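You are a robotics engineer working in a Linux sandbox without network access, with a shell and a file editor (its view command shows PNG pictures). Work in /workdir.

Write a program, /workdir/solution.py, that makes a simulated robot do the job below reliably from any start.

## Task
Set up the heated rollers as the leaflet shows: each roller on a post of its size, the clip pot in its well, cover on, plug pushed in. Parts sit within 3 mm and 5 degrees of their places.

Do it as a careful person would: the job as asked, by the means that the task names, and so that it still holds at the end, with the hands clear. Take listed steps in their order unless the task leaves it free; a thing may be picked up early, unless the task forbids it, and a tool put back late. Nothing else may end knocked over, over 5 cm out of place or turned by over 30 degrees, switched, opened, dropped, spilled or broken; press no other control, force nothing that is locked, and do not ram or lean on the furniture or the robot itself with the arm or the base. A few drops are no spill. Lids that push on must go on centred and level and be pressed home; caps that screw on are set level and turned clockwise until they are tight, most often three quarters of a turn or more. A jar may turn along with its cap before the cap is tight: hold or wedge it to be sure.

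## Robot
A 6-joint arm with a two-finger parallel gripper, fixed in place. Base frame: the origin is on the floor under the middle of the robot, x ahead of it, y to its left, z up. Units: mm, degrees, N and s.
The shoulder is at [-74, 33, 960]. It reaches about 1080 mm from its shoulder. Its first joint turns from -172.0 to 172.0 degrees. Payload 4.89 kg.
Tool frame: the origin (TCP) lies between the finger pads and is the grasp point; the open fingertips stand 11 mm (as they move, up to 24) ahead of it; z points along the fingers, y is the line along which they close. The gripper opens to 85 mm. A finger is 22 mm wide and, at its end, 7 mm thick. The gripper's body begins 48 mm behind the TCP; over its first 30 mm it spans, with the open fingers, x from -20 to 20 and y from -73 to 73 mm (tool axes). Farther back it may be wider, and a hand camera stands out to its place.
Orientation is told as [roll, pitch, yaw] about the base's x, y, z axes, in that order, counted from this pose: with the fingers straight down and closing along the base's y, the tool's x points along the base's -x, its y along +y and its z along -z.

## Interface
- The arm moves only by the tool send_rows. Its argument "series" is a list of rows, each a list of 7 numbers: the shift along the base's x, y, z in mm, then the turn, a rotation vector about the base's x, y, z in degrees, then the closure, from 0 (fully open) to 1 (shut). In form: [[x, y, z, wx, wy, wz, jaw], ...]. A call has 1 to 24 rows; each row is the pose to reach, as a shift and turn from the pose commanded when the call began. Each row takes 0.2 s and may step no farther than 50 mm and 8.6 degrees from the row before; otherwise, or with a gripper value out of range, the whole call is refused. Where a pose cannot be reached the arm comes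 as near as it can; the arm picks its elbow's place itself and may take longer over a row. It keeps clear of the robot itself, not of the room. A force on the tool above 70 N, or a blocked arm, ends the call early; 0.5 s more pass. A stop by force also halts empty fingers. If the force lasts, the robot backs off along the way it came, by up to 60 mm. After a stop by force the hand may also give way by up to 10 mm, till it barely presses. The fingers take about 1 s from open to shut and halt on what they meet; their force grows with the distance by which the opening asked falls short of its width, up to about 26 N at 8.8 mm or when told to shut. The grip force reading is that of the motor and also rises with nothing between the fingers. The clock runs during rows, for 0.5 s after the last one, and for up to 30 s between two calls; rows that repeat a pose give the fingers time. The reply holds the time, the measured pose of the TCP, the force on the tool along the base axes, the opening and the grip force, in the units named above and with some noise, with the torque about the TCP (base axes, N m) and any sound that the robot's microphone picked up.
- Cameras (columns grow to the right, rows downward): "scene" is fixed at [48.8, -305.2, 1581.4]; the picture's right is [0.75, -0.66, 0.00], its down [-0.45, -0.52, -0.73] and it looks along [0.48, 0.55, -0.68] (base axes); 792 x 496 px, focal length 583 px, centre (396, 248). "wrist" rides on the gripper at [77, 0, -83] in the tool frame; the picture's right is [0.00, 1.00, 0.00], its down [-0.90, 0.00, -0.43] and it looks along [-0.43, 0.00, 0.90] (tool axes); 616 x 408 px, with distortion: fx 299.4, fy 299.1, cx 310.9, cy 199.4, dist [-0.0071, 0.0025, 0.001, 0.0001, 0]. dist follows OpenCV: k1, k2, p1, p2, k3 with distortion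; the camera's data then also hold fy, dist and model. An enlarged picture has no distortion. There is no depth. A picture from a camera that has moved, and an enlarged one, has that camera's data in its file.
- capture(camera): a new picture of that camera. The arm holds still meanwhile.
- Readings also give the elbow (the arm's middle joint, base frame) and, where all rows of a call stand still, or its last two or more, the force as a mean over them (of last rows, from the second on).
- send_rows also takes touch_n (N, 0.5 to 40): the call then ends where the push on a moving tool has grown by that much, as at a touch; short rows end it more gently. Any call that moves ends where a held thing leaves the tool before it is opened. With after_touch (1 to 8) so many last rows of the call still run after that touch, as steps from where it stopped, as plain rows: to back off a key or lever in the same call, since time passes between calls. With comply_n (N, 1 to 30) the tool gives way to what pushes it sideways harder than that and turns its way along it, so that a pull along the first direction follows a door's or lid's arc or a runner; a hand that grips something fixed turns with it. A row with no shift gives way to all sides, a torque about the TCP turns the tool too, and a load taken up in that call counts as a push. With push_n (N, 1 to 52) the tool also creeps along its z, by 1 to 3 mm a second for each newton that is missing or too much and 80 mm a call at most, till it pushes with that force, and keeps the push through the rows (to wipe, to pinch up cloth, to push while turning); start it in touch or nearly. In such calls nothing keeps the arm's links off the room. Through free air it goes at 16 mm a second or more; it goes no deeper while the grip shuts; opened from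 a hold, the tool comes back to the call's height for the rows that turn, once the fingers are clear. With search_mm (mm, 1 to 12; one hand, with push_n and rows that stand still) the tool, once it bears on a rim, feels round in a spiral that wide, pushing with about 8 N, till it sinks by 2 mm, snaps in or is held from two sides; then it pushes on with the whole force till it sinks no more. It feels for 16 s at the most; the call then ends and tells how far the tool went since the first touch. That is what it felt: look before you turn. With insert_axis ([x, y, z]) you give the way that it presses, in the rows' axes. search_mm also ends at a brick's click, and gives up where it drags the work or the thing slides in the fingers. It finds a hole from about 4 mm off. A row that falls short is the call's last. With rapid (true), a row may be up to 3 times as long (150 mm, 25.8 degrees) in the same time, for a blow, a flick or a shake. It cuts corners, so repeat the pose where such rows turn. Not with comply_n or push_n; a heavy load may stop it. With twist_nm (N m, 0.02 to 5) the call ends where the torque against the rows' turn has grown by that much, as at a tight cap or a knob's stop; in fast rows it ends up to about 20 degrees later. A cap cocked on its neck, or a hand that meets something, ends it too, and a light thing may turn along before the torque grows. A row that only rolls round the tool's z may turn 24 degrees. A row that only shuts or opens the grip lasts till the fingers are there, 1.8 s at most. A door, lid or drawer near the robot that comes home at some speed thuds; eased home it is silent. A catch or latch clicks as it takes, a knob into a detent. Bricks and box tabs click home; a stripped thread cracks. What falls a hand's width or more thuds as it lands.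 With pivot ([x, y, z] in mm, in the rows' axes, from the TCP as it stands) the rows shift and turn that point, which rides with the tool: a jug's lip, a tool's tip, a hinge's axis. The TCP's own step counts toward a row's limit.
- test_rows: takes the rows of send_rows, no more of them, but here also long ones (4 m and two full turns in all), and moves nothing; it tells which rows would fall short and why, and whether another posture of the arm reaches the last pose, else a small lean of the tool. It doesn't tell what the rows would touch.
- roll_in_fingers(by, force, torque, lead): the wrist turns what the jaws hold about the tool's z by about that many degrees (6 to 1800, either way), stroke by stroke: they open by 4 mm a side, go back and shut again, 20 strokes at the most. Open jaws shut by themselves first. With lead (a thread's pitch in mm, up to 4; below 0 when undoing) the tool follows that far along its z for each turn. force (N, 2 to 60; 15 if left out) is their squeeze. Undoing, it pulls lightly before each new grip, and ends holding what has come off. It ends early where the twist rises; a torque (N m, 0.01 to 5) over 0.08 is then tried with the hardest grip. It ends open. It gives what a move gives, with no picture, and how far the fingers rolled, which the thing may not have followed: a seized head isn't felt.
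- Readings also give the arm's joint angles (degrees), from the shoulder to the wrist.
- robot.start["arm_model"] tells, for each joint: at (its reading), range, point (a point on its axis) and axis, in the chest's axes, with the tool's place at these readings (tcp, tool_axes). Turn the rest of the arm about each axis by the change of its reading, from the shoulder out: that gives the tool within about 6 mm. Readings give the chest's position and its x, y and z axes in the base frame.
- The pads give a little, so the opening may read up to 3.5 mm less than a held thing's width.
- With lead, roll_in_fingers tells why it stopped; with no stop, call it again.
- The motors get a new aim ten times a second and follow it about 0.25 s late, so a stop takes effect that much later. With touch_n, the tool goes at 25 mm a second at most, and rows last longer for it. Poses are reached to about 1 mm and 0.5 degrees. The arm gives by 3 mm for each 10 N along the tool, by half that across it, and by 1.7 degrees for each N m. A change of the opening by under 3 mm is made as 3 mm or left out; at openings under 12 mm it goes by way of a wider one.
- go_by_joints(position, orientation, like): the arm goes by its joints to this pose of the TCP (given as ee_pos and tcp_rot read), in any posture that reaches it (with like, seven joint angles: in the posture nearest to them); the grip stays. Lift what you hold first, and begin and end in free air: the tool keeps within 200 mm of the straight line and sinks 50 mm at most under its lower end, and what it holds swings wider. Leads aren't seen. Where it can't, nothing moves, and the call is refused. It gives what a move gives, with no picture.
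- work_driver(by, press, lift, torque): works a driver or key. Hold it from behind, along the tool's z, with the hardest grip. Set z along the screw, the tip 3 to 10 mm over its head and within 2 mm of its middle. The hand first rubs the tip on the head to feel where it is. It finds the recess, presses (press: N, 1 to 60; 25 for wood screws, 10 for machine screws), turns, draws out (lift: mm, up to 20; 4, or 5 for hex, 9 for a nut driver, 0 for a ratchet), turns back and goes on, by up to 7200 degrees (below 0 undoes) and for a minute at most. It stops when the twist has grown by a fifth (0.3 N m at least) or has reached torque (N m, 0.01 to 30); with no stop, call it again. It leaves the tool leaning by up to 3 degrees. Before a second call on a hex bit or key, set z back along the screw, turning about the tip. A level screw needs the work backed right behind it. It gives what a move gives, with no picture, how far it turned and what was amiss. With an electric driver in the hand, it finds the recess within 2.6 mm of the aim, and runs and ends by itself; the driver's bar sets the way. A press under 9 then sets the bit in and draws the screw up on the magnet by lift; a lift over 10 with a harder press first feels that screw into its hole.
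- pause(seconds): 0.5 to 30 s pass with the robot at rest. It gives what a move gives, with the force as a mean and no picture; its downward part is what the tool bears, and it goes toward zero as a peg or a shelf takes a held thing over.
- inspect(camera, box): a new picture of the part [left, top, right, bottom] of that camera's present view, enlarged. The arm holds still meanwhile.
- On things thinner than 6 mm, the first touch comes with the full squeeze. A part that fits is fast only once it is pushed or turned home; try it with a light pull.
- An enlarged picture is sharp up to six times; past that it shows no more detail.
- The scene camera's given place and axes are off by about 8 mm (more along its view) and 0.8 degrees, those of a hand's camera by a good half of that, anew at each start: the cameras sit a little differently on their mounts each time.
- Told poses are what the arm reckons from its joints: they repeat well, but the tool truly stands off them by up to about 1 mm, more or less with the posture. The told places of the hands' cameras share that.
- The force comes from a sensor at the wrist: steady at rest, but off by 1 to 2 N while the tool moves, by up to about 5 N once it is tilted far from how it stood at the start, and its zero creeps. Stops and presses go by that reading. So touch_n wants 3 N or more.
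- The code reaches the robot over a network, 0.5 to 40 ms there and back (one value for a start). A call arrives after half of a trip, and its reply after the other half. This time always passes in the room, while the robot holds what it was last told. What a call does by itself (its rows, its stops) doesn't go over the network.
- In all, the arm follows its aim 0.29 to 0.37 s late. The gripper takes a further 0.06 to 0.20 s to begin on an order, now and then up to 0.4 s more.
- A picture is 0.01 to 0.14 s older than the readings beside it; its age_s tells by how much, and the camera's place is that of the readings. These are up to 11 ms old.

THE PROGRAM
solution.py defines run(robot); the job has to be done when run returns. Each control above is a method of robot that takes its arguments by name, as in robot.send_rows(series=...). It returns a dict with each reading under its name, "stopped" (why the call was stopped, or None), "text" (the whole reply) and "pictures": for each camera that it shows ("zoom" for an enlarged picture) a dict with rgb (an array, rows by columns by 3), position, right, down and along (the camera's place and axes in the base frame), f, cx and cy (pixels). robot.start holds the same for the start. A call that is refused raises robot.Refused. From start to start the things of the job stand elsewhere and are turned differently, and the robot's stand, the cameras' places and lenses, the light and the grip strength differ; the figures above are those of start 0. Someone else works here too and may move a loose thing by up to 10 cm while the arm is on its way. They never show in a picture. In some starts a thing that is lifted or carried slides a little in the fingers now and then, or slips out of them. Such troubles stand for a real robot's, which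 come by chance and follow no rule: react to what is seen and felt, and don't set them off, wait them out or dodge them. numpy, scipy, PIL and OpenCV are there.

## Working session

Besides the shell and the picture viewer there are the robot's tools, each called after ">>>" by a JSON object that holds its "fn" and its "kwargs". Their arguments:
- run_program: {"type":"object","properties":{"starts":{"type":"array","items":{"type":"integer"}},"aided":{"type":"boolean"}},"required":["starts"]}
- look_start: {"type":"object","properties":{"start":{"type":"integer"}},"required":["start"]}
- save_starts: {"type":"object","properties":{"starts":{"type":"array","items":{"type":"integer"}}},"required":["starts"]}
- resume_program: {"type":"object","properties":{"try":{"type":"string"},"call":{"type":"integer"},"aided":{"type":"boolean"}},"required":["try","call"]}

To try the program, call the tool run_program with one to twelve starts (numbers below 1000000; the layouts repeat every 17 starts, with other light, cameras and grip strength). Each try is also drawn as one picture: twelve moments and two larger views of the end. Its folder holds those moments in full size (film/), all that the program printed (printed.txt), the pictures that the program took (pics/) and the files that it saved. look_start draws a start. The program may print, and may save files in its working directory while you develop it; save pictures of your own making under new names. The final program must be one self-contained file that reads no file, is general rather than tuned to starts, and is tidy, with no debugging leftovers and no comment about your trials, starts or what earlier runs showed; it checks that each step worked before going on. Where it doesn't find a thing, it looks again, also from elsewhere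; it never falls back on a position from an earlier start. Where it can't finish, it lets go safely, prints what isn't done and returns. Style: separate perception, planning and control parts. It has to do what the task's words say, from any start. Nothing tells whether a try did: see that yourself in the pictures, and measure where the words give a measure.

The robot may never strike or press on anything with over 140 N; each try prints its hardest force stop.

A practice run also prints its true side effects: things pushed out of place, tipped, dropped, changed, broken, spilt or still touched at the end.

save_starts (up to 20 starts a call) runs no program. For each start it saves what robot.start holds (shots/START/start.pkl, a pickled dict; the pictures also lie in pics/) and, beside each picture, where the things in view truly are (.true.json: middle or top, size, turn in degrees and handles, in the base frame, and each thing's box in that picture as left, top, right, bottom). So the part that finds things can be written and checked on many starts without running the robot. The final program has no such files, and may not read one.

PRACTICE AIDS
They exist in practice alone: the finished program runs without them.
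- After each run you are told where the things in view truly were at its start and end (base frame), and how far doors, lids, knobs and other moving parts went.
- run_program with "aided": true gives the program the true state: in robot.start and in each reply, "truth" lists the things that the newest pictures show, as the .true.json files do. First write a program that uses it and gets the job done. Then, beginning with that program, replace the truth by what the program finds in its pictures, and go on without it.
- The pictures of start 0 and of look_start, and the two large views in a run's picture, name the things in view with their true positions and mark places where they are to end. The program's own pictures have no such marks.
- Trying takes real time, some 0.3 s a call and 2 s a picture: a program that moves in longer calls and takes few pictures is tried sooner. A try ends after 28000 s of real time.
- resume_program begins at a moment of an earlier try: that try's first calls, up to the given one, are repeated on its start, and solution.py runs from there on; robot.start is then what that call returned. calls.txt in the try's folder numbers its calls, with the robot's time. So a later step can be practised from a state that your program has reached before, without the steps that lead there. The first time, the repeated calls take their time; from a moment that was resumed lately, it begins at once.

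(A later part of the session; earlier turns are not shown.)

```bash
cd /workdir && ls -la . src dev && cat src/a_head.py src/b_geometry.py
```

```text
.:
total 76
drwxr-xr-x  8 agent agent  4096 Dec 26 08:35 .
drwxr-xr-x 22 root  root   4096 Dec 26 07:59 ..
drwxr-xr-x  2 agent agent  4096 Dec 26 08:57 dev
drwxr-xr-x  2 agent agent  4096 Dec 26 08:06 pics
drwxr-xr-x 23 agent agent  4096 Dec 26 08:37 runs
-rw-r--r--  1 agent agent   567 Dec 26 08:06 sheet.py
drwxr-xr-x 19 agent agent  4096 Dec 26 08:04 shots
-rw-r--r--  1 agent agent 19054 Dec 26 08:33 solution.py
drwxr-xr-x  2 agent agent  4096 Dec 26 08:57 src
drwxr-xr-x  3 agent agent  4096 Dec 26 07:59 start0
-rw-r--r--  1 agent agent 14139 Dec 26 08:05 truth_all.txt

dev:
total 192
drwxr-xr-x 2 agent agent  4096 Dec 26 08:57 .
drwxr-xr-x 8 agent agent  4096 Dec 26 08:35 ..
-rw-r--r-- 1 agent agent    39 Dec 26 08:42 build.sh
-rw-r--r-- 1 agent agent  4277 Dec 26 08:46 cal.pkl
-rw-r--r-- 1 agent agent   358 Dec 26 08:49 cal0.pkl
-rw-r--r-- 1 agent agent  1507 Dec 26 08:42 common.py
-rw-r--r-- 1 agent agent  2356 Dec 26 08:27 e1.py
-rw-r--r-- 1 agent agent  2405 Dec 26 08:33 e2.py
-rw-r--r-- 1 agent agent   849 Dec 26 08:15 m1.py
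-rw-r--r-- 1 agent agent  2362 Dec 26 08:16 m2.py
-rw-r--r-- 1 agent agent  1904 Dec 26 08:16 m3.py
-rw-r--r-- 1 agent agent   328 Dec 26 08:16 p0.npy
-rw-r--r-- 1 agent agent   612 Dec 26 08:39 scenes.py
-rw-r--r-- 1 agent agent   717 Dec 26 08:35 sh.py
-rw-r--r-- 1 agent agent 54333 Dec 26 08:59 sol.py
-rw-r--r-- 1 agent agent   826 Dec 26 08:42 t_cal.py
-rw-r--r-- 1 agent agent  1545 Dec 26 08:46 t_col.py
-rw-r--r-- 1 agent agent   591 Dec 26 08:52 t_crop.py
-rw-r--r-- 1 agent agent   841 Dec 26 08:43 t_fin.py
-rw-r--r-- 1 agent agent  1599 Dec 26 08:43 t_fin2.py
-rw-r--r-- 1 agent agent  3386 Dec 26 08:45 t_fin3.py
-rw-r--r-- 1 agent agent  1840 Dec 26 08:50 t_geo.py
-rw-r--r-- 1 agent agent  1061 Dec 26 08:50 t_geo2.py
-rw-r--r-- 1 agent agent  1497 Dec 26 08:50 t_geo3.py
-rw-r--r-- 1 agent agent   295 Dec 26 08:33 t_ik.py
-rw-r--r-- 1 agent agent  1549 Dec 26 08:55 t_leaf.py
-rw-r--r-- 1 agent agent   912 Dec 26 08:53 t_m.py
-rw-r--r-- 1 agent agent  1658 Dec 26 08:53 t_parts.py
-rw-r--r-- 1 agent agent   882 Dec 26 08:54 t_res.py
-rw-r--r-- 1 agent agent   358 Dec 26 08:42 t_scene.py
-rw-r--r-- 1 agent agent   877 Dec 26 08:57 t_things.py
-rw-r--r-- 1 agent agent   296 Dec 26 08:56 t_v.py
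-rw-r--r-- 1 agent agent  2998 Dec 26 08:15 vlib.py
-rw-r--r-- 1 agent agent  3262 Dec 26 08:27 xlib.py

src:
total 72
drwxr-xr-x 2 agent agent  4096 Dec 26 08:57 .
drwxr-xr-x 8 agent agent  4096 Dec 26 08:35 ..
-rw-r--r-- 1 agent agent  2837 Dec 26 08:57 a_head.py
-rw-r--r-- 1 agent agent  6083 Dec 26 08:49 b_geometry.py
-rw-r--r-- 1 agent agent 15663 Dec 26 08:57 c1_view.py
-rw-r--r-- 1 agent agent  4048 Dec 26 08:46 c2_heater.py
-rw-r--r-- 1 agent agent 12051 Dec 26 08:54 c3_parts.py
-rw-r--r-- 1 agent agent  5165 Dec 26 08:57 c4_things.py
-rw-r--r-- 1 agent agent  4963 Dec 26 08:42 d_arm.py
-rw-r--r-- 1 agent agent  3523 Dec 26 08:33 f_control.py
"""Sets up a heated roller set: rollers on their posts, clip pot, cover, plug.

The file has five parts: the sizes of the things, geometry, perception, planning, and control
with the job itself. Lengths are in mm, angles in degrees, poses are 4 x 4 matrices.
"""
import copy
import itertools
import math
from dataclasses import dataclass, field, replace
from functools import cache, cached_property, partial

import cv2
import numpy as np
from scipy import ndimage, optimize
from scipy.spatial.transform import Rotation

# ======================================================================================
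# The things
# ======================================================================================


@dataclass(frozen=True)
class Kind:
    """A kind of cylindrical part. Its frame: origin in the middle, z toward its top."""
    name: str
    count: int
    radius: float
    length: float
    hue: float
    hue_range: float
    saturation: float  # the least that still counts as its colour
    tint: tuple  # a mix of red, green and blue that is higher on it than on wood or grey


LARGE = Kind("large roller", 4, 19.0, 62.0, 283.0, 36.0, 0.20, (0.5, -1.0, 0.5))
MEDIUM = Kind("medium roller", 4, 16.0, 62.0, 345.0, 25.0, 0.26, (0.5, -1.0, 0.5))
SMALL = Kind("small roller", 4, 12.5, 62.0, 168.0, 32.0, 0.25, (-1.0, 0.5, 0.5))
POT = Kind("clip pot", 1, 22.5, 60.0, 48.0, 16.0, 0.55, (0.0, 0.73, -1.0))
KINDS = (LARGE, MEDIUM, SMALL, POT)  # in the leaflet's order

RING_WIDTH = 4.0  # of the white rings at a roller's ends
LABEL = (-12.7, 10.0)  # where the pot's white label begins and ends along its axis

# Heater frame: origin on the table under its middle, x toward the well, y toward the large posts.
HEATER_HALF = (145.0, 78.0)
LEDGE_HEIGHT = 49.5
DECK_HALF = (141.2, 74.0)
DECK_HEIGHT = 58.0
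DECK_EDGE_HEIGHT = 56.3
POST_HEIGHT = 107.0
POST_COLUMNS = (55.2, -0.8, -56.8, -112.8)
POST_ROWS = {LARGE: 46.3, MEDIUM: -2.7, SMALL: -47.6}
POST_TOP_RADII = {LARGE: 9.0, MEDIUM: 6.0, SMALL: 3.0}
WELL = (109.0, 0.0, 50.0)
INLET = (145.0, 30.0, 24.0)
INLET_HALF = (9.9, 5.3)

# Cover frame: origin in the middle of its rim, x along the handle.
COVER_HALF = (145.0, 78.0)
COVER_HEIGHT = 81.0
HANDLE_HALF = (35.0, 8.0, 11.0)

# Plug frame: origin in the middle of its body, x toward the nose.
PLUG_HALF = (15.0, 12.0, 8.5)
NOSE_HALF = (6.25, 8.5, 4.2)
NOSE_LENGTH = 13.0

MAT_HALF = (135.0, 130.0)
MAT_HEIGHT = 8.0

# Leaflet frame: origin in the middle of its foot, y the way it leans.
LEAFLET_SIZE = (420.0, 297.0)
LEAFLET_LEAN = 25.5

USUAL_TABLE_HEIGHT = 740.0  # only where the search begins; the height is then measured

FULL_OPENING = 85.0


class Trouble(Exception):
    """A step did not work; the job looks again and goes on from what it finds."""


class GiveUp(Exception):
    """The job cannot be finished."""


# ======================================================================================
# Geometry
# ======================================================================================

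X, Y, Z = np.eye(3)


def unit(v):
    v = np.asarray(v, float)
    return v / np.maximum(np.linalg.norm(v, axis=-1, keepdims=True), 1e-12)


def angle_between(a, b):
    return math.degrees(math.acos(np.clip(unit(a) @ unit(b), -1, 1)))


def wrap(angle):
    return (angle + 180) % 360 - 180


def turn(vector):
    """The rotation matrix of a rotation vector in degrees."""
    return Rotation.from_rotvec(np.radians(vector)).as_matrix()


def turn_vector(rotation):
    return np.degrees(Rotation.from_matrix(rotation).as_rotvec())


def turn_onto(a, b):
    """The least rotation that takes direction a to direction b."""
    axis = np.cross(a, b)
    if np.linalg.norm(axis) < 1e-9:
        axis = np.cross(a, X if abs(a[0]) < 0.9 else Y)
    return turn(unit(axis) * angle_between(a, b))


def frame(position=(0, 0, 0), rotation=None):
    pose = np.eye(4)
    pose[:3, 3] = position
    if rotation is not None:
        pose[:3, :3] = rotation
    return pose


def level(position, yaw):
    return frame(position, turn(Z * yaw))


def yaw_of(pose):
    return math.degrees(math.atan2(pose[1, 0], pose[0, 0]))


def inverse(pose):
    return frame(-pose[:3, :3].T @ pose[:3, 3], pose[:3, :3].T)


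def carry(pose, points):
    return np.asarray(points, float) @ pose[:3, :3].T + pose[:3, 3]


def shifted(pose, shift):
    return frame(pose[:3, 3] + shift, pose[:3, :3])


def nudged(pose, step):
    """The pose after a shift and a turn (six numbers) along and about its own axes."""
    return pose @ frame(step[:3], turn(step[3:6]))


def gap(a, b):
    """The distance and the angle between two poses."""
    return (np.linalg.norm(a[:3, 3] - b[:3, 3]),
            np.linalg.norm(turn_vector(a[:3, :3].T @ b[:3, :3])))


def ring(radius, height=0.0, count=24):
    a = np.arange(count) * 2 * np.pi / count
    return np.stack([radius * np.cos(a), radius * np.sin(a), np.full(count, float(height))], 1)


def lattice(xs, ys, zs):
    return np.array(list(itertools.product(xs, ys, zs)), float)


POINTING_DOWN = np.diag([-1.0, 1.0, -1.0])


def tool_rotation(yaw, pitch=0.0):
    """Fingers down; with a positive pitch the fingertips swing toward the camera's side."""
    return turn(Z * yaw) @ turn(Y * pitch) @ POINTING_DOWN


def fingertip_reach(opening):
    """How far the fingertips stand ahead of the TCP."""
    return math.sqrt(57 ** 2 - (opening / 2 - 5.5) ** 2) - 32.4


def finger_balls(opening):
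    """Points on the two fingers, as rows of x, y, z and radius in the tool's frame."""
    inner, tip = opening / 2, fingertip_reach(opening)
    across = np.linspace(-11, 11, 5)
    points = np.concatenate([
        lattice(across, (inner, inner + 7.5), (tip,)),
        lattice(across, (inner, inner + 14.5), tip - np.linspace(6.5, 38, 5)),
        lattice((-11, 11), (inner + 7,), tip - np.linspace(6.5, 38, 5))])
    points = np.concatenate([points, points * (1, -1, 1)])
    return np.column_stack([points, np.zeros(len(points))])


def body_balls(opening):
    """Balls that fill the linkages, the palm, the housing and the hand camera."""
    inner, tip = opening / 2, fingertip_reach(opening)
    balls = []

    def bar(start, end, xs, radius, count):
        for t, x, sign in itertools.product(np.linspace(0, 1, count), xs, (1, -1)):
            y, z = np.add(start, t * np.subtract(end, start))
            balls.append((x, sign * y, z, radius))

    bar((inner + 8, tip - 45), (13, -80), (-13, 0, 13), 7, 4)
    bar((inner + 25, tip - 51), (58 + inner / 10, -68 - inner / 2), (-8, 8), 7.5, 5)
    bar((inner + 17, tip - 47), (inner + 17, tip - 47), (-8, 8), 7, 1)
    bar((8, -60), (32, -80), (-9, 9), 12, 3)
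    balls += [(*p, 12) for p in ring(29, -100, 12)]
    balls += [(0, 0, z, 43) for z in (-130, -160)]
    balls += [(82, 0, -100, 25), (55, 0, -115, 14), (-43, 9, -103, 20), (-43, -9, -103, 20)]
    return np.array(balls, float)


def hand_balls(opening):
    return np.concatenate([finger_balls(opening), body_balls(opening)])


@dataclass(eq=False)
class Box:
    pose: np.ndarray
    half: tuple

    @property
    def extent(self):
        return float(np.linalg.norm(self.half))

    def distance(self, points):
        q = np.abs((points - self.pose[:3, 3]) @ self.pose[:3, :3]) - self.half
        return np.linalg.norm(np.maximum(q, 0), axis=-1) + np.minimum(q.max(-1), 0)


@dataclass(eq=False)
class Cylinder:
    pose: np.ndarray
    radius: float
    length: float

    @property
    def extent(self):
        return math.hypot(self.radius, self.length / 2)

    def distance(self, points):
        q = (points - self.pose[:3, 3]) @ self.pose[:3, :3]
        out = np.hypot(q[..., 0], q[..., 1]) - self.radius
        over = np.abs(q[..., 2]) - self.length / 2
        return (np.hypot(np.maximum(out, 0), np.maximum(over, 0))
                + np.minimum(np.maximum(out, over), 0))


@dataclass(eq=False)
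class Part:
    """A roller or the pot, where it was last seen."""
    kind: Kind
    pose: np.ndarray
    score: float = 1.0  # the share of its outline that was found
    top_evidence: float = math.inf  # the area (mm²) that told its top from its bottom

    @property
    def centre(self):
        return self.pose[:3, 3]

    @property
    def axis(self):
        return self.pose[:3, 2]

    @property
    def top(self):
        return self.centre + self.axis * self.kind.length / 2

    @property
    def tilt(self):
        return angle_between(self.axis, Z)

    @property
    def solid(self):
        return Cylinder(self.pose, self.kind.radius, self.kind.length)


def axis_frame(centre, axis):
    return frame(centre, turn_onto(Z, unit(axis)))


def seats(kind):
    """Where the middles of the parts of this kind belong, in the heater's frame."""
    if kind is POT:
        return [np.add(WELL, Z * kind.length / 2)]
    return [np.array([x, POST_ROWS[kind], DECK_HEIGHT + kind.length / 2]) for x in POST_COLUMNS]
```

```bash
cd /workdir && cat src/c1_view.py src/c2_heater.py
```

```text
# ======================================================================================
# Perception
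# ======================================================================================

class Mount:
    """How a camera truly sits: a shift and a turn from where it is said to be."""

    def __init__(self):
        self.error = np.zeros(6)


class View:
    """One picture and the camera that took it."""

    def __init__(self, picture, mount, tool=None, opening=None):
        axes = np.stack([picture["right"], picture["down"], picture["along"]], 1)
        self.told = frame(picture["position"], Rotation.from_matrix(axes).as_matrix())
        self.mount, self.tool, self.opening = mount, tool, opening
        self.focal = np.array([picture["f"], picture.get("fy", picture["f"])], float)
        self.centre = np.array([picture["cx"], picture["cy"]], float) - 0.5
        self.distortion = np.array(picture.get("dist", np.zeros(5)), float)
        self.image = cv2.GaussianBlur(picture["rgb"].astype(np.float32), (0, 0), 0.7)
        self.size = np.array(self.image.shape[1::-1])
        self._cached = (None, None)

    @property
    def pose(self):
        key = self.mount.error.tobytes()
        if key != self._cached[0]:
            self._cached = (key, nudged(self.told, self.mount.error))
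        return self._cached[1]

    @property
    def eye(self):
        return self.pose[:3, 3]

    def project(self, points):
        local = (np.asarray(points) - self.eye) @ self.pose[:3, :3]
        depth = np.maximum(local[..., 2], 1e-3)
        x, y = np.clip(local[..., 0] / depth, -3, 3), np.clip(local[..., 1] / depth, -3, 3)
        k1, k2, p1, p2, k3 = self.distortion
        r = np.minimum(x * x + y * y, 2.5)
        gain = 1 + r * (k1 + r * (k2 + r * k3))
        return np.stack([x * gain + 2 * p1 * x * y + p2 * (r + 2 * x * x),
                         y * gain + 2 * p2 * x * y + p1 * (r + 2 * y * y)],
                        -1) * self.focal + self.centre

    def on_level(self, pixels, height):
        """Where the rays through these pixels meet the level plane at this height."""
        flat = (np.asarray(pixels, float) - self.centre) / self.focal
        flat = cv2.undistortPoints(flat.reshape(-1, 1, 2), np.eye(3), self.distortion)[:, 0]
        rays = np.column_stack([flat, np.ones(len(flat))]) @ self.pose[:3, :3].T
        return self.eye + rays * ((height - self.eye[2]) / np.minimum(rays[:, 2:], -1e-3))

    def scale(self, point):
        """Pixels to the millimetre at this point."""
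        return self.focal[0] / max((point - self.eye) @ self.pose[:3, 2], 1.0)

    @staticmethod
    def sample(layer, pixels):
        flat = np.ascontiguousarray(pixels, np.float32).reshape(-1, 2)
        rows = -(-len(flat) // 1024)
        padded = np.resize(flat, (rows, 1024, 2))
        values = cv2.remap(layer, padded, None, cv2.INTER_LINEAR)
        return values.reshape(rows * 1024, -1)[:len(flat)].reshape(
            pixels.shape[:-1] + layer.shape[2:])

    @cached_property
    def clear(self):
        """1 where the picture shows the room, 0 on the hand's own fingers and at the border."""
        mask = np.ones(self.image.shape[:2], np.uint8)
        if self.tool is not None:
            fingers = carry(self.tool, finger_balls(self.opening)[:, :3])
            for finger in np.split(self.project(fingers), 2):
                cv2.fillConvexPoly(mask, cv2.convexHull(finger.astype(np.int32)), 0)
            for *place, radius in body_balls(self.opening):
                if place[2] > -85:
                    point = carry(self.tool, place)
                    cv2.circle(mask, tuple(self.project(point).astype(int).tolist()),
                               int(1.4 * radius * self.scale(point)), 0, -1)
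        margin = 2 * round(self.focal[0] / 150) + 1
        mask = cv2.erode(mask, np.ones((margin, margin)))
        mask[[0, -1]] = mask[:, [0, -1]] = 0
        return mask.astype(np.float32)

    @cached_property
    def colours(self):
        """For each kind of part, how surely each pixel has its colour."""
        hue, saturation, value = cv2.split(cv2.cvtColor(self.image / 255, cv2.COLOR_RGB2HSV))
        lit = np.clip(value / 0.04 - 1.5, 0, 1) * self.clear
        return {kind: (lit * np.clip((kind.hue_range - np.abs(wrap(hue - kind.hue))) / 8 + 0.5, 0, 1)
                       * np.clip((saturation - kind.saturation) / 0.1 + 0.5, 0, 1))
                for kind in KINDS}

    def unmasked(self):
        """The same view with the fingers left in."""
        other = copy.copy(self)
        other.clear = np.ones_like(self.clear)
        return other

    def sees(self, points):
        return self.sample(self.clear, self.project(points)) > 0.99


@dataclass(eq=False)
class Outline:
    """Points on a thing's edges in its own frame: the way the edge runs, the way out across
    it, and the mix of red, green and blue that rises on the way out."""
    points: np.ndarray
    along: np.ndarray
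    outward: np.ndarray
    rise: np.ndarray

    @staticmethod
    def of(points, along, outward, rise):
        return Outline(*(np.array(np.broadcast_to(a, np.shape(points)), float)
                         for a in (points, along, outward, rise)))

    @staticmethod
    def line(start, end, outward, rise, count):
        return Outline.of(np.linspace(start, end, count), unit(np.subtract(end, start)),
                          outward, rise)

    @staticmethod
    def circle(centre, radius, rise, count=24):
        spokes = ring(1.0, 0.0, count)
        return Outline.of(centre + radius * spokes, np.cross(Z, spokes), spokes, rise)

    @staticmethod
    def rectangle(centre, half, corner, rise, spacing):
        sides = []
        for out, along in ((X, Y), (-X, Y), (Y, X), (-Y, X)):
            middle = centre + out * (np.abs(out[:2]) @ half)
            reach = along[:2] @ half - corner
            sides.append(Outline.line(middle - reach * along, middle + reach * along, out, rise,
                                      max(3, round(2 * reach / spacing))))
        return Outline.join(sides)

    @staticmethod
    def box(centre, half, rounding, rise, eye, spacing, corner=0.0):
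        """The silhouette of a box with rounded edges; rounder upright corners are left out."""
        core, eye = np.subtract(half, rounding), eye - centre
        lines = [Outline.of(np.zeros((0, 3)), X, Y, rise)]
        for axis, p, q in itertools.product(range(2 if corner else 3), (1, -1), (1, -1)):
            along, first, second = np.roll(np.eye(3), -axis, 0) * np.array([[1], [p], [q]])
            middle = (first + second) * core
            if ((eye - middle) @ first > rounding) != ((eye - middle) @ second > rounding):
                out = unit(np.cross(along, eye - middle))
                out *= np.sign(out @ (first + second))
                middle = centre + middle + rounding * out
                reach = (core[axis] - corner - 0.5) * along
                lines.append(Outline.line(middle - reach, middle + reach, out, rise,
                                          max(3, round(2 * core[axis] / spacing))))
        return Outline.join(lines)

    @staticmethod
    def join(outlines):
        return Outline(*(np.concatenate(arrays) for arrays in zip(*(
            (o.points, o.along, o.outward, o.rise) for o in outlines))))

    def only(self, keep):
        return Outline(self.points[keep], self.along[keep], self.outward[keep], self.rise[keep])

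    def moved(self, pose):
        return Outline(carry(pose, self.points), self.along @ pose[:3, :3].T,
                       self.outward @ pose[:3, :3].T, self.rise)


BRIGHTER = np.ones(3) / 3
WARMER = np.array([0.7, 0.0, -0.7])


@dataclass(eq=False)
class Edges:
    """Where the points of an outline were found in one view."""
    view: View
    points: np.ndarray
    pixels: np.ndarray
    normals: np.ndarray
    weight: float
    sought: int

    def errors(self, pose):
        """In pixels of the plain picture, however much this one is enlarged."""
        apart = self.view.project(carry(pose, self.points)) - self.pixels
        return (apart * self.normals).sum(1) * self.weight


def find_edges(view, outline, pose, reach, least=4.0):
    """Looks across each point of the outline, so many plain pixels each way, for its edge."""
    placed = outline.moved(pose)
    pixels = view.project(placed.points)
    along = unit(view.project(placed.points + 0.1 * placed.along) - pixels)
    normals = np.stack([along[:, 1], -along[:, 0]], 1)
    out = view.project(placed.points + 0.1 * placed.outward) - pixels
    normals *= np.where((normals * out).sum(1) < 0, -1, 1)[:, None]
    zoom = max(1.0, view.focal[0] / 450)
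    offsets = np.arange(-math.ceil(2 * reach * zoom) - 2, math.ceil(2 * reach * zoom) + 3) / 2
    probes = pixels[:, None] + normals[:, None] * offsets[:, None]
    profile = (view.sample(view.image, probes) * placed.rise[:, None]).sum(2)
    slope = profile[:, 2:] - profile[:, :-2]
    slope *= view.sample(view.clear, probes)[:, 1:-1] > 0.99
    before, here, after = slope[:, :-2], slope[:, 1:-1], slope[:, 2:]
    nearness = 1 - 0.5 * (offsets[2:-2] / offsets[-2]) ** 2
    peaks = np.where((here >= before) & (here >= after), here * nearness, 0)
    rows, best = np.arange(len(pixels)), peaks.argmax(1)
    before, here, after = before[rows, best], here[rows, best], after[rows, best]
    fraction = 0.25 * (before - after) / np.minimum(before - 2 * here + after, -1e-6)
    found = pixels + normals * (offsets[best + 2] + np.clip(fraction, -0.5, 0.5))[:, None]
    visible = view.sample(view.clear, pixels) > 0.99
    good = visible & (peaks[rows, best] > least / zoom)
    return Edges(view, outline.points[good], found[good], normals[good], 1 / zoom,
                 int(visible.sum()))


def solve_robustly(errors, count, spread):
    """The step that makes the errors least; errors far beyond the spread count for little."""
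    step = np.zeros(count)
    for _ in range(4):
        now = errors(step)
        slopes = np.stack([errors(step + 1e-3 * axis) - now for axis in np.eye(count)], 1) / 1e-3
        change = np.zeros(count)
        for _ in range(5):
            weighted = slopes.T / (1 + ((now + slopes @ change) / spread) ** 2)
            weighted[:, -count:] = slopes.T[:, -count:]
            change = -np.linalg.solve(weighted @ slopes, weighted @ now)
        step += change
        if np.abs(change).max() < 0.02:
            break
    return step


def fit_outline(views, outline_of, pose, leeway, reaches):
    """Moves the pose until the outline lies on the edges in the views.

    The leeway tells how far the pose may be off, along and about its own axes (0: not at all).
    Gives the pose and the share of the outline that was found on edges.
    """
    leeway = np.asarray(leeway, float)
    free = np.flatnonzero(leeway)
    spread_out = np.eye(6)[free]
    start, step = pose, np.zeros(len(free))
    for reach in reaches:
        edges = [find_edges(view, outline_of(view, pose), pose, reach) for view in views]

        def errors(change):
            moved = nudged(start, (step + change) @ spread_out)
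            return np.concatenate([*(e.errors(moved) for e in edges),
                                   (step + change) / leeway[free]])

        step = step + solve_robustly(errors, len(free), max(0.3, reach / 5))
        pose = nudged(start, step @ spread_out)
    hits = sum((np.abs(e.errors(pose)) < 0.8).sum() for e in edges)
    return pose, hits / max(sum(e.sought for e in edges), 12)


class Plan:
    """A level square of the room, drawn from above."""

    def __init__(self, centre, half, step):
        self.step = step
        self.xs = centre[0] + np.arange(-half, half + step / 2, step)
        self.ys = centre[1] + np.arange(-half, half + step / 2, step)

    def draw(self, view, layer, height):
        """The layer of a view as it falls on the plane at this height, and where it is seen."""
        pixels = view.project(np.stack(np.broadcast_arrays(self.xs, self.ys[:, None], height), -1))
        return view.sample(layer, pixels), view.sample(view.clear, pixels) > 0.99

    def slopes(self, view, layer, height, full):
        """The layer's slope along x and y, scaled so that a rise by `full` counts about 1."""
        drawn, seen = self.draw(view, layer, height)
        drawn = cv2.GaussianBlur(drawn, (0, 0), 0.8)
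        slope = np.stack(np.gradient(drawn)[::-1], -1) * 3 / full
        slope /= np.sqrt(1 + (slope ** 2).sum(-1, keepdims=True))
        return slope * cv2.erode(seen.astype(np.uint8), np.ones((5, 5)))[..., None]

    def gather(self, layer, offsets, weights):
        """For each place, the weighted mean of the layer's values at these offsets from it."""
        cells = np.round(offsets[:, :2] / self.step).astype(int)
        pad = np.abs(cells).max()
        padded = np.pad(layer, ((pad, pad), (pad, pad), (0, 0))).astype(np.float32)
        planes = [np.ascontiguousarray(plane) for plane in padded.transpose(2, 0, 1)]
        total = np.zeros(layer.shape[:2], np.float32)
        rows, columns = total.shape
        for (x, y), weight in zip(cells + pad, weights):
            for plane, share in zip(planes, weight):
                total += np.float32(share) * plane[y:y + rows, x:x + columns]
        return total / len(offsets)

    def along_outline(self, slopes, outline):
        return self.gather(slopes, outline.points, outline.outward[:, :2])

    def best(self, score_at, yaws, height, count=1, apart=60.0):
        """The best few level poses, each with its score, that lie apart from one another."""
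        best = np.full((len(self.ys), len(self.xs)), -np.inf)
        best_yaw = np.zeros(best.shape)
        for yaw in yaws:
            score = score_at(level((0, 0, 0), yaw))
            best_yaw[score > best] = yaw
            best = np.maximum(best, score)
        found = []
        for _ in range(count):
            row, column = np.unravel_index(best.argmax(), best.shape)
            x, y = self.xs[column], self.ys[row]
            found.append((level((x, y, height), best_yaw[row, column]), float(best[row, column])))
            best[np.hypot(self.xs - x, self.ys[:, None] - y) < apart] = -np.inf
        return found


def contrast_across(views, layer_of, outline, poses, offset, full):
    """For each pose: how well a layer rises across the outline, from -1 to 1."""
    turned = poses[:, :3, :3].transpose(0, 2, 1)
    sides = [(outline.points + side * offset * outline.outward) @ turned + poses[:, None, :3, 3]
             for side in (1, -1)]
    total, count = np.zeros((2, len(poses)))
    for view in views:
        sigma = max(0.5, 0.4 * offset * view.scale(sides[0][0, 0]))
        layer = np.dstack([cv2.GaussianBlur(layer_of(view), (0, 0), min(sigma, 10)), view.clear])
        outside, inside = (view.sample(layer, view.project(points)) for points in sides)
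        seen = np.minimum(outside[..., 1], inside[..., 1]) > 0.99
        total += (np.tanh((outside[..., 0] - inside[..., 0]) / full) * seen).sum(1)
        count += seen.sum(1)
    return total / np.maximum(count, len(outline.points) * 0.6)


def poses_about(pose, xs, ys, yaws):
    grid = lattice(xs, ys, yaws)
    poses = np.tile(np.eye(4), (len(grid), 1, 1))
    poses[:, :2, 3], poses[:, :3, :3] = grid[:, :2], turn(grid[:, 2:] * Z)
    return pose @ poses


def span(reach, step):
    return np.arange(-reach, reach + step / 2, step)


def warmth(view):
    """High on wood, low on what is white, grey or clear."""
    return np.log((view.image[..., 0] + 12) / (view.image[..., 2] + 12))


def lightness(view):
    return np.log(view.image.mean(2) + 12)


def post_tops():
    return [(np.array([x, y, POST_HEIGHT]), POST_TOP_RADII[kind])
            for kind, y in POST_ROWS.items() for x in POST_COLUMNS]


def deck_outline(spacing=8.0):
    return Outline.rectangle(Z * DECK_EDGE_HEIGHT, DECK_HALF, 12, BRIGHTER, spacing)


def heater_outline(view, pose):
    """The dark deck, down to the ledge on the sides that face the camera, and the post tops."""
    deck = deck_outline()
    facing = ((carry(inverse(pose), view.eye) - deck.points) * deck.outward).sum(1) > 0
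    deck.points[facing, 2] = LEDGE_HEIGHT
    return Outline.join([deck] + [Outline.circle(centre, radius, -BRIGHTER, 12)
                                  for centre, radius in post_tops()])


def finger_outline(view, pose):
    """The pads of the fully open fingers, in the tool's frame."""
    lines = []
    for side in (1, -1):
        lines += [Outline.line((-8, 43.1 * side, 10.9), (4, 43.1 * side, 10.9), Z, BRIGHTER, 12),
                  Outline.line((-12, 43.1 * side, 6), (-12, 43.1 * side, -14), -X, BRIGHTER, 8),
                  Outline.line((11, 44.1 * side, 8), (11, 44.1 * side, -23), -side * Y,
                               -BRIGHTER, 8),
                  Outline.line((11, 49.2 * side, 1), (11, 49.2 * side, -23), side * Y,
                               -BRIGHTER, 8)]
    return Outline.join(lines)


def search_heater(view, centre, half, yaws, step, count=1):
    """Likely poses of the heater: a dark deck with bright posts on it."""
    plan, light = Plan(centre, half, step), lightness(view)
    edge = plan.slopes(view, light, centre[2] + DECK_EDGE_HEIGHT, 0.4)
    tops = plan.draw(view, light, centre[2] + POST_HEIGHT - 4)[0]
    tops = cv2.GaussianBlur(tops, (0, 0), 3 / step) - cv2.GaussianBlur(tops, (0, 0), 14 / step)
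    tops = np.tanh(tops / 0.2)[..., None]
    deck = deck_outline(20.0)
    posts = np.array([place for place, _ in post_tops()])

    def score_at(pose):
        return (0.65 * plan.along_outline(edge, deck.moved(pose))
                + 0.35 * plan.gather(tops, carry(pose, posts), np.ones((len(posts), 1))))

    return plan.best(score_at, yaws, centre[2], count)


def fingers_in_camera(views):
    """Where the TCP lies in the camera's own frame, told by the open fingers; or None."""
    found = []
    for view in views:
        bare = view.unmasked()
        pose, share = fit_outline([bare], finger_outline, view.tool, (4, 4, 6, 0.4, 0.4, 0.4),
                                  (9, 6, 3, 2, 1.5))
        if share > 0.6:
            found.append(carry(inverse(view.pose), pose[:3, 3]))
    return np.median(found, 0) if found else None


def calibrate(views, guesses):
    """Finds the heater's pose and the hand camera's mount together, from several sides.

    The guesses are the heater's poses as each view alone shows it. The views leave open how
    far along the tool the camera sits; the fingers tell that.
    """
    mount, first = views[0].mount, views[0]
    leeway = np.array([50, 50, 50, 20, 6, 6, 6, 1, 1, 1])
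    start, step = guesses[0], np.concatenate([np.zeros(4), mount.error])
    tcp = None

    def apply(values):
        mount.error = values[4:]
        return nudged(start, (*values[:3], 0, 0, values[3]))

    def errors(change):
        pose = apply(step + change)
        known = (step + change) / leeway
        if tcp is not None:
            known[2] = 30 * carry(inverse(first.tool) @ first.pose, tcp)[2]
        return np.concatenate([*(e.errors(pose) for e in edges), known])

    for stage, reach in enumerate((2.0, 3.0, 2.0, 2.0, 1.5)):
        if stage == 3:
            tcp = fingers_in_camera(views)
        edges = [find_edges(view, heater_outline(view, guess), guess, reach)
                 for view, guess in zip(views, guesses)]
        for spread in (5.0, 1.0, 0.3):
            step = step + solve_robustly(errors, len(step), spread)
        guesses = [apply(step)] * len(views)
    hits = sum((np.abs(e.errors(guesses[0])) < 0.8).sum() for e in edges)
    return guesses[0], hits / max(sum(e.sought for e in edges), 1)
```

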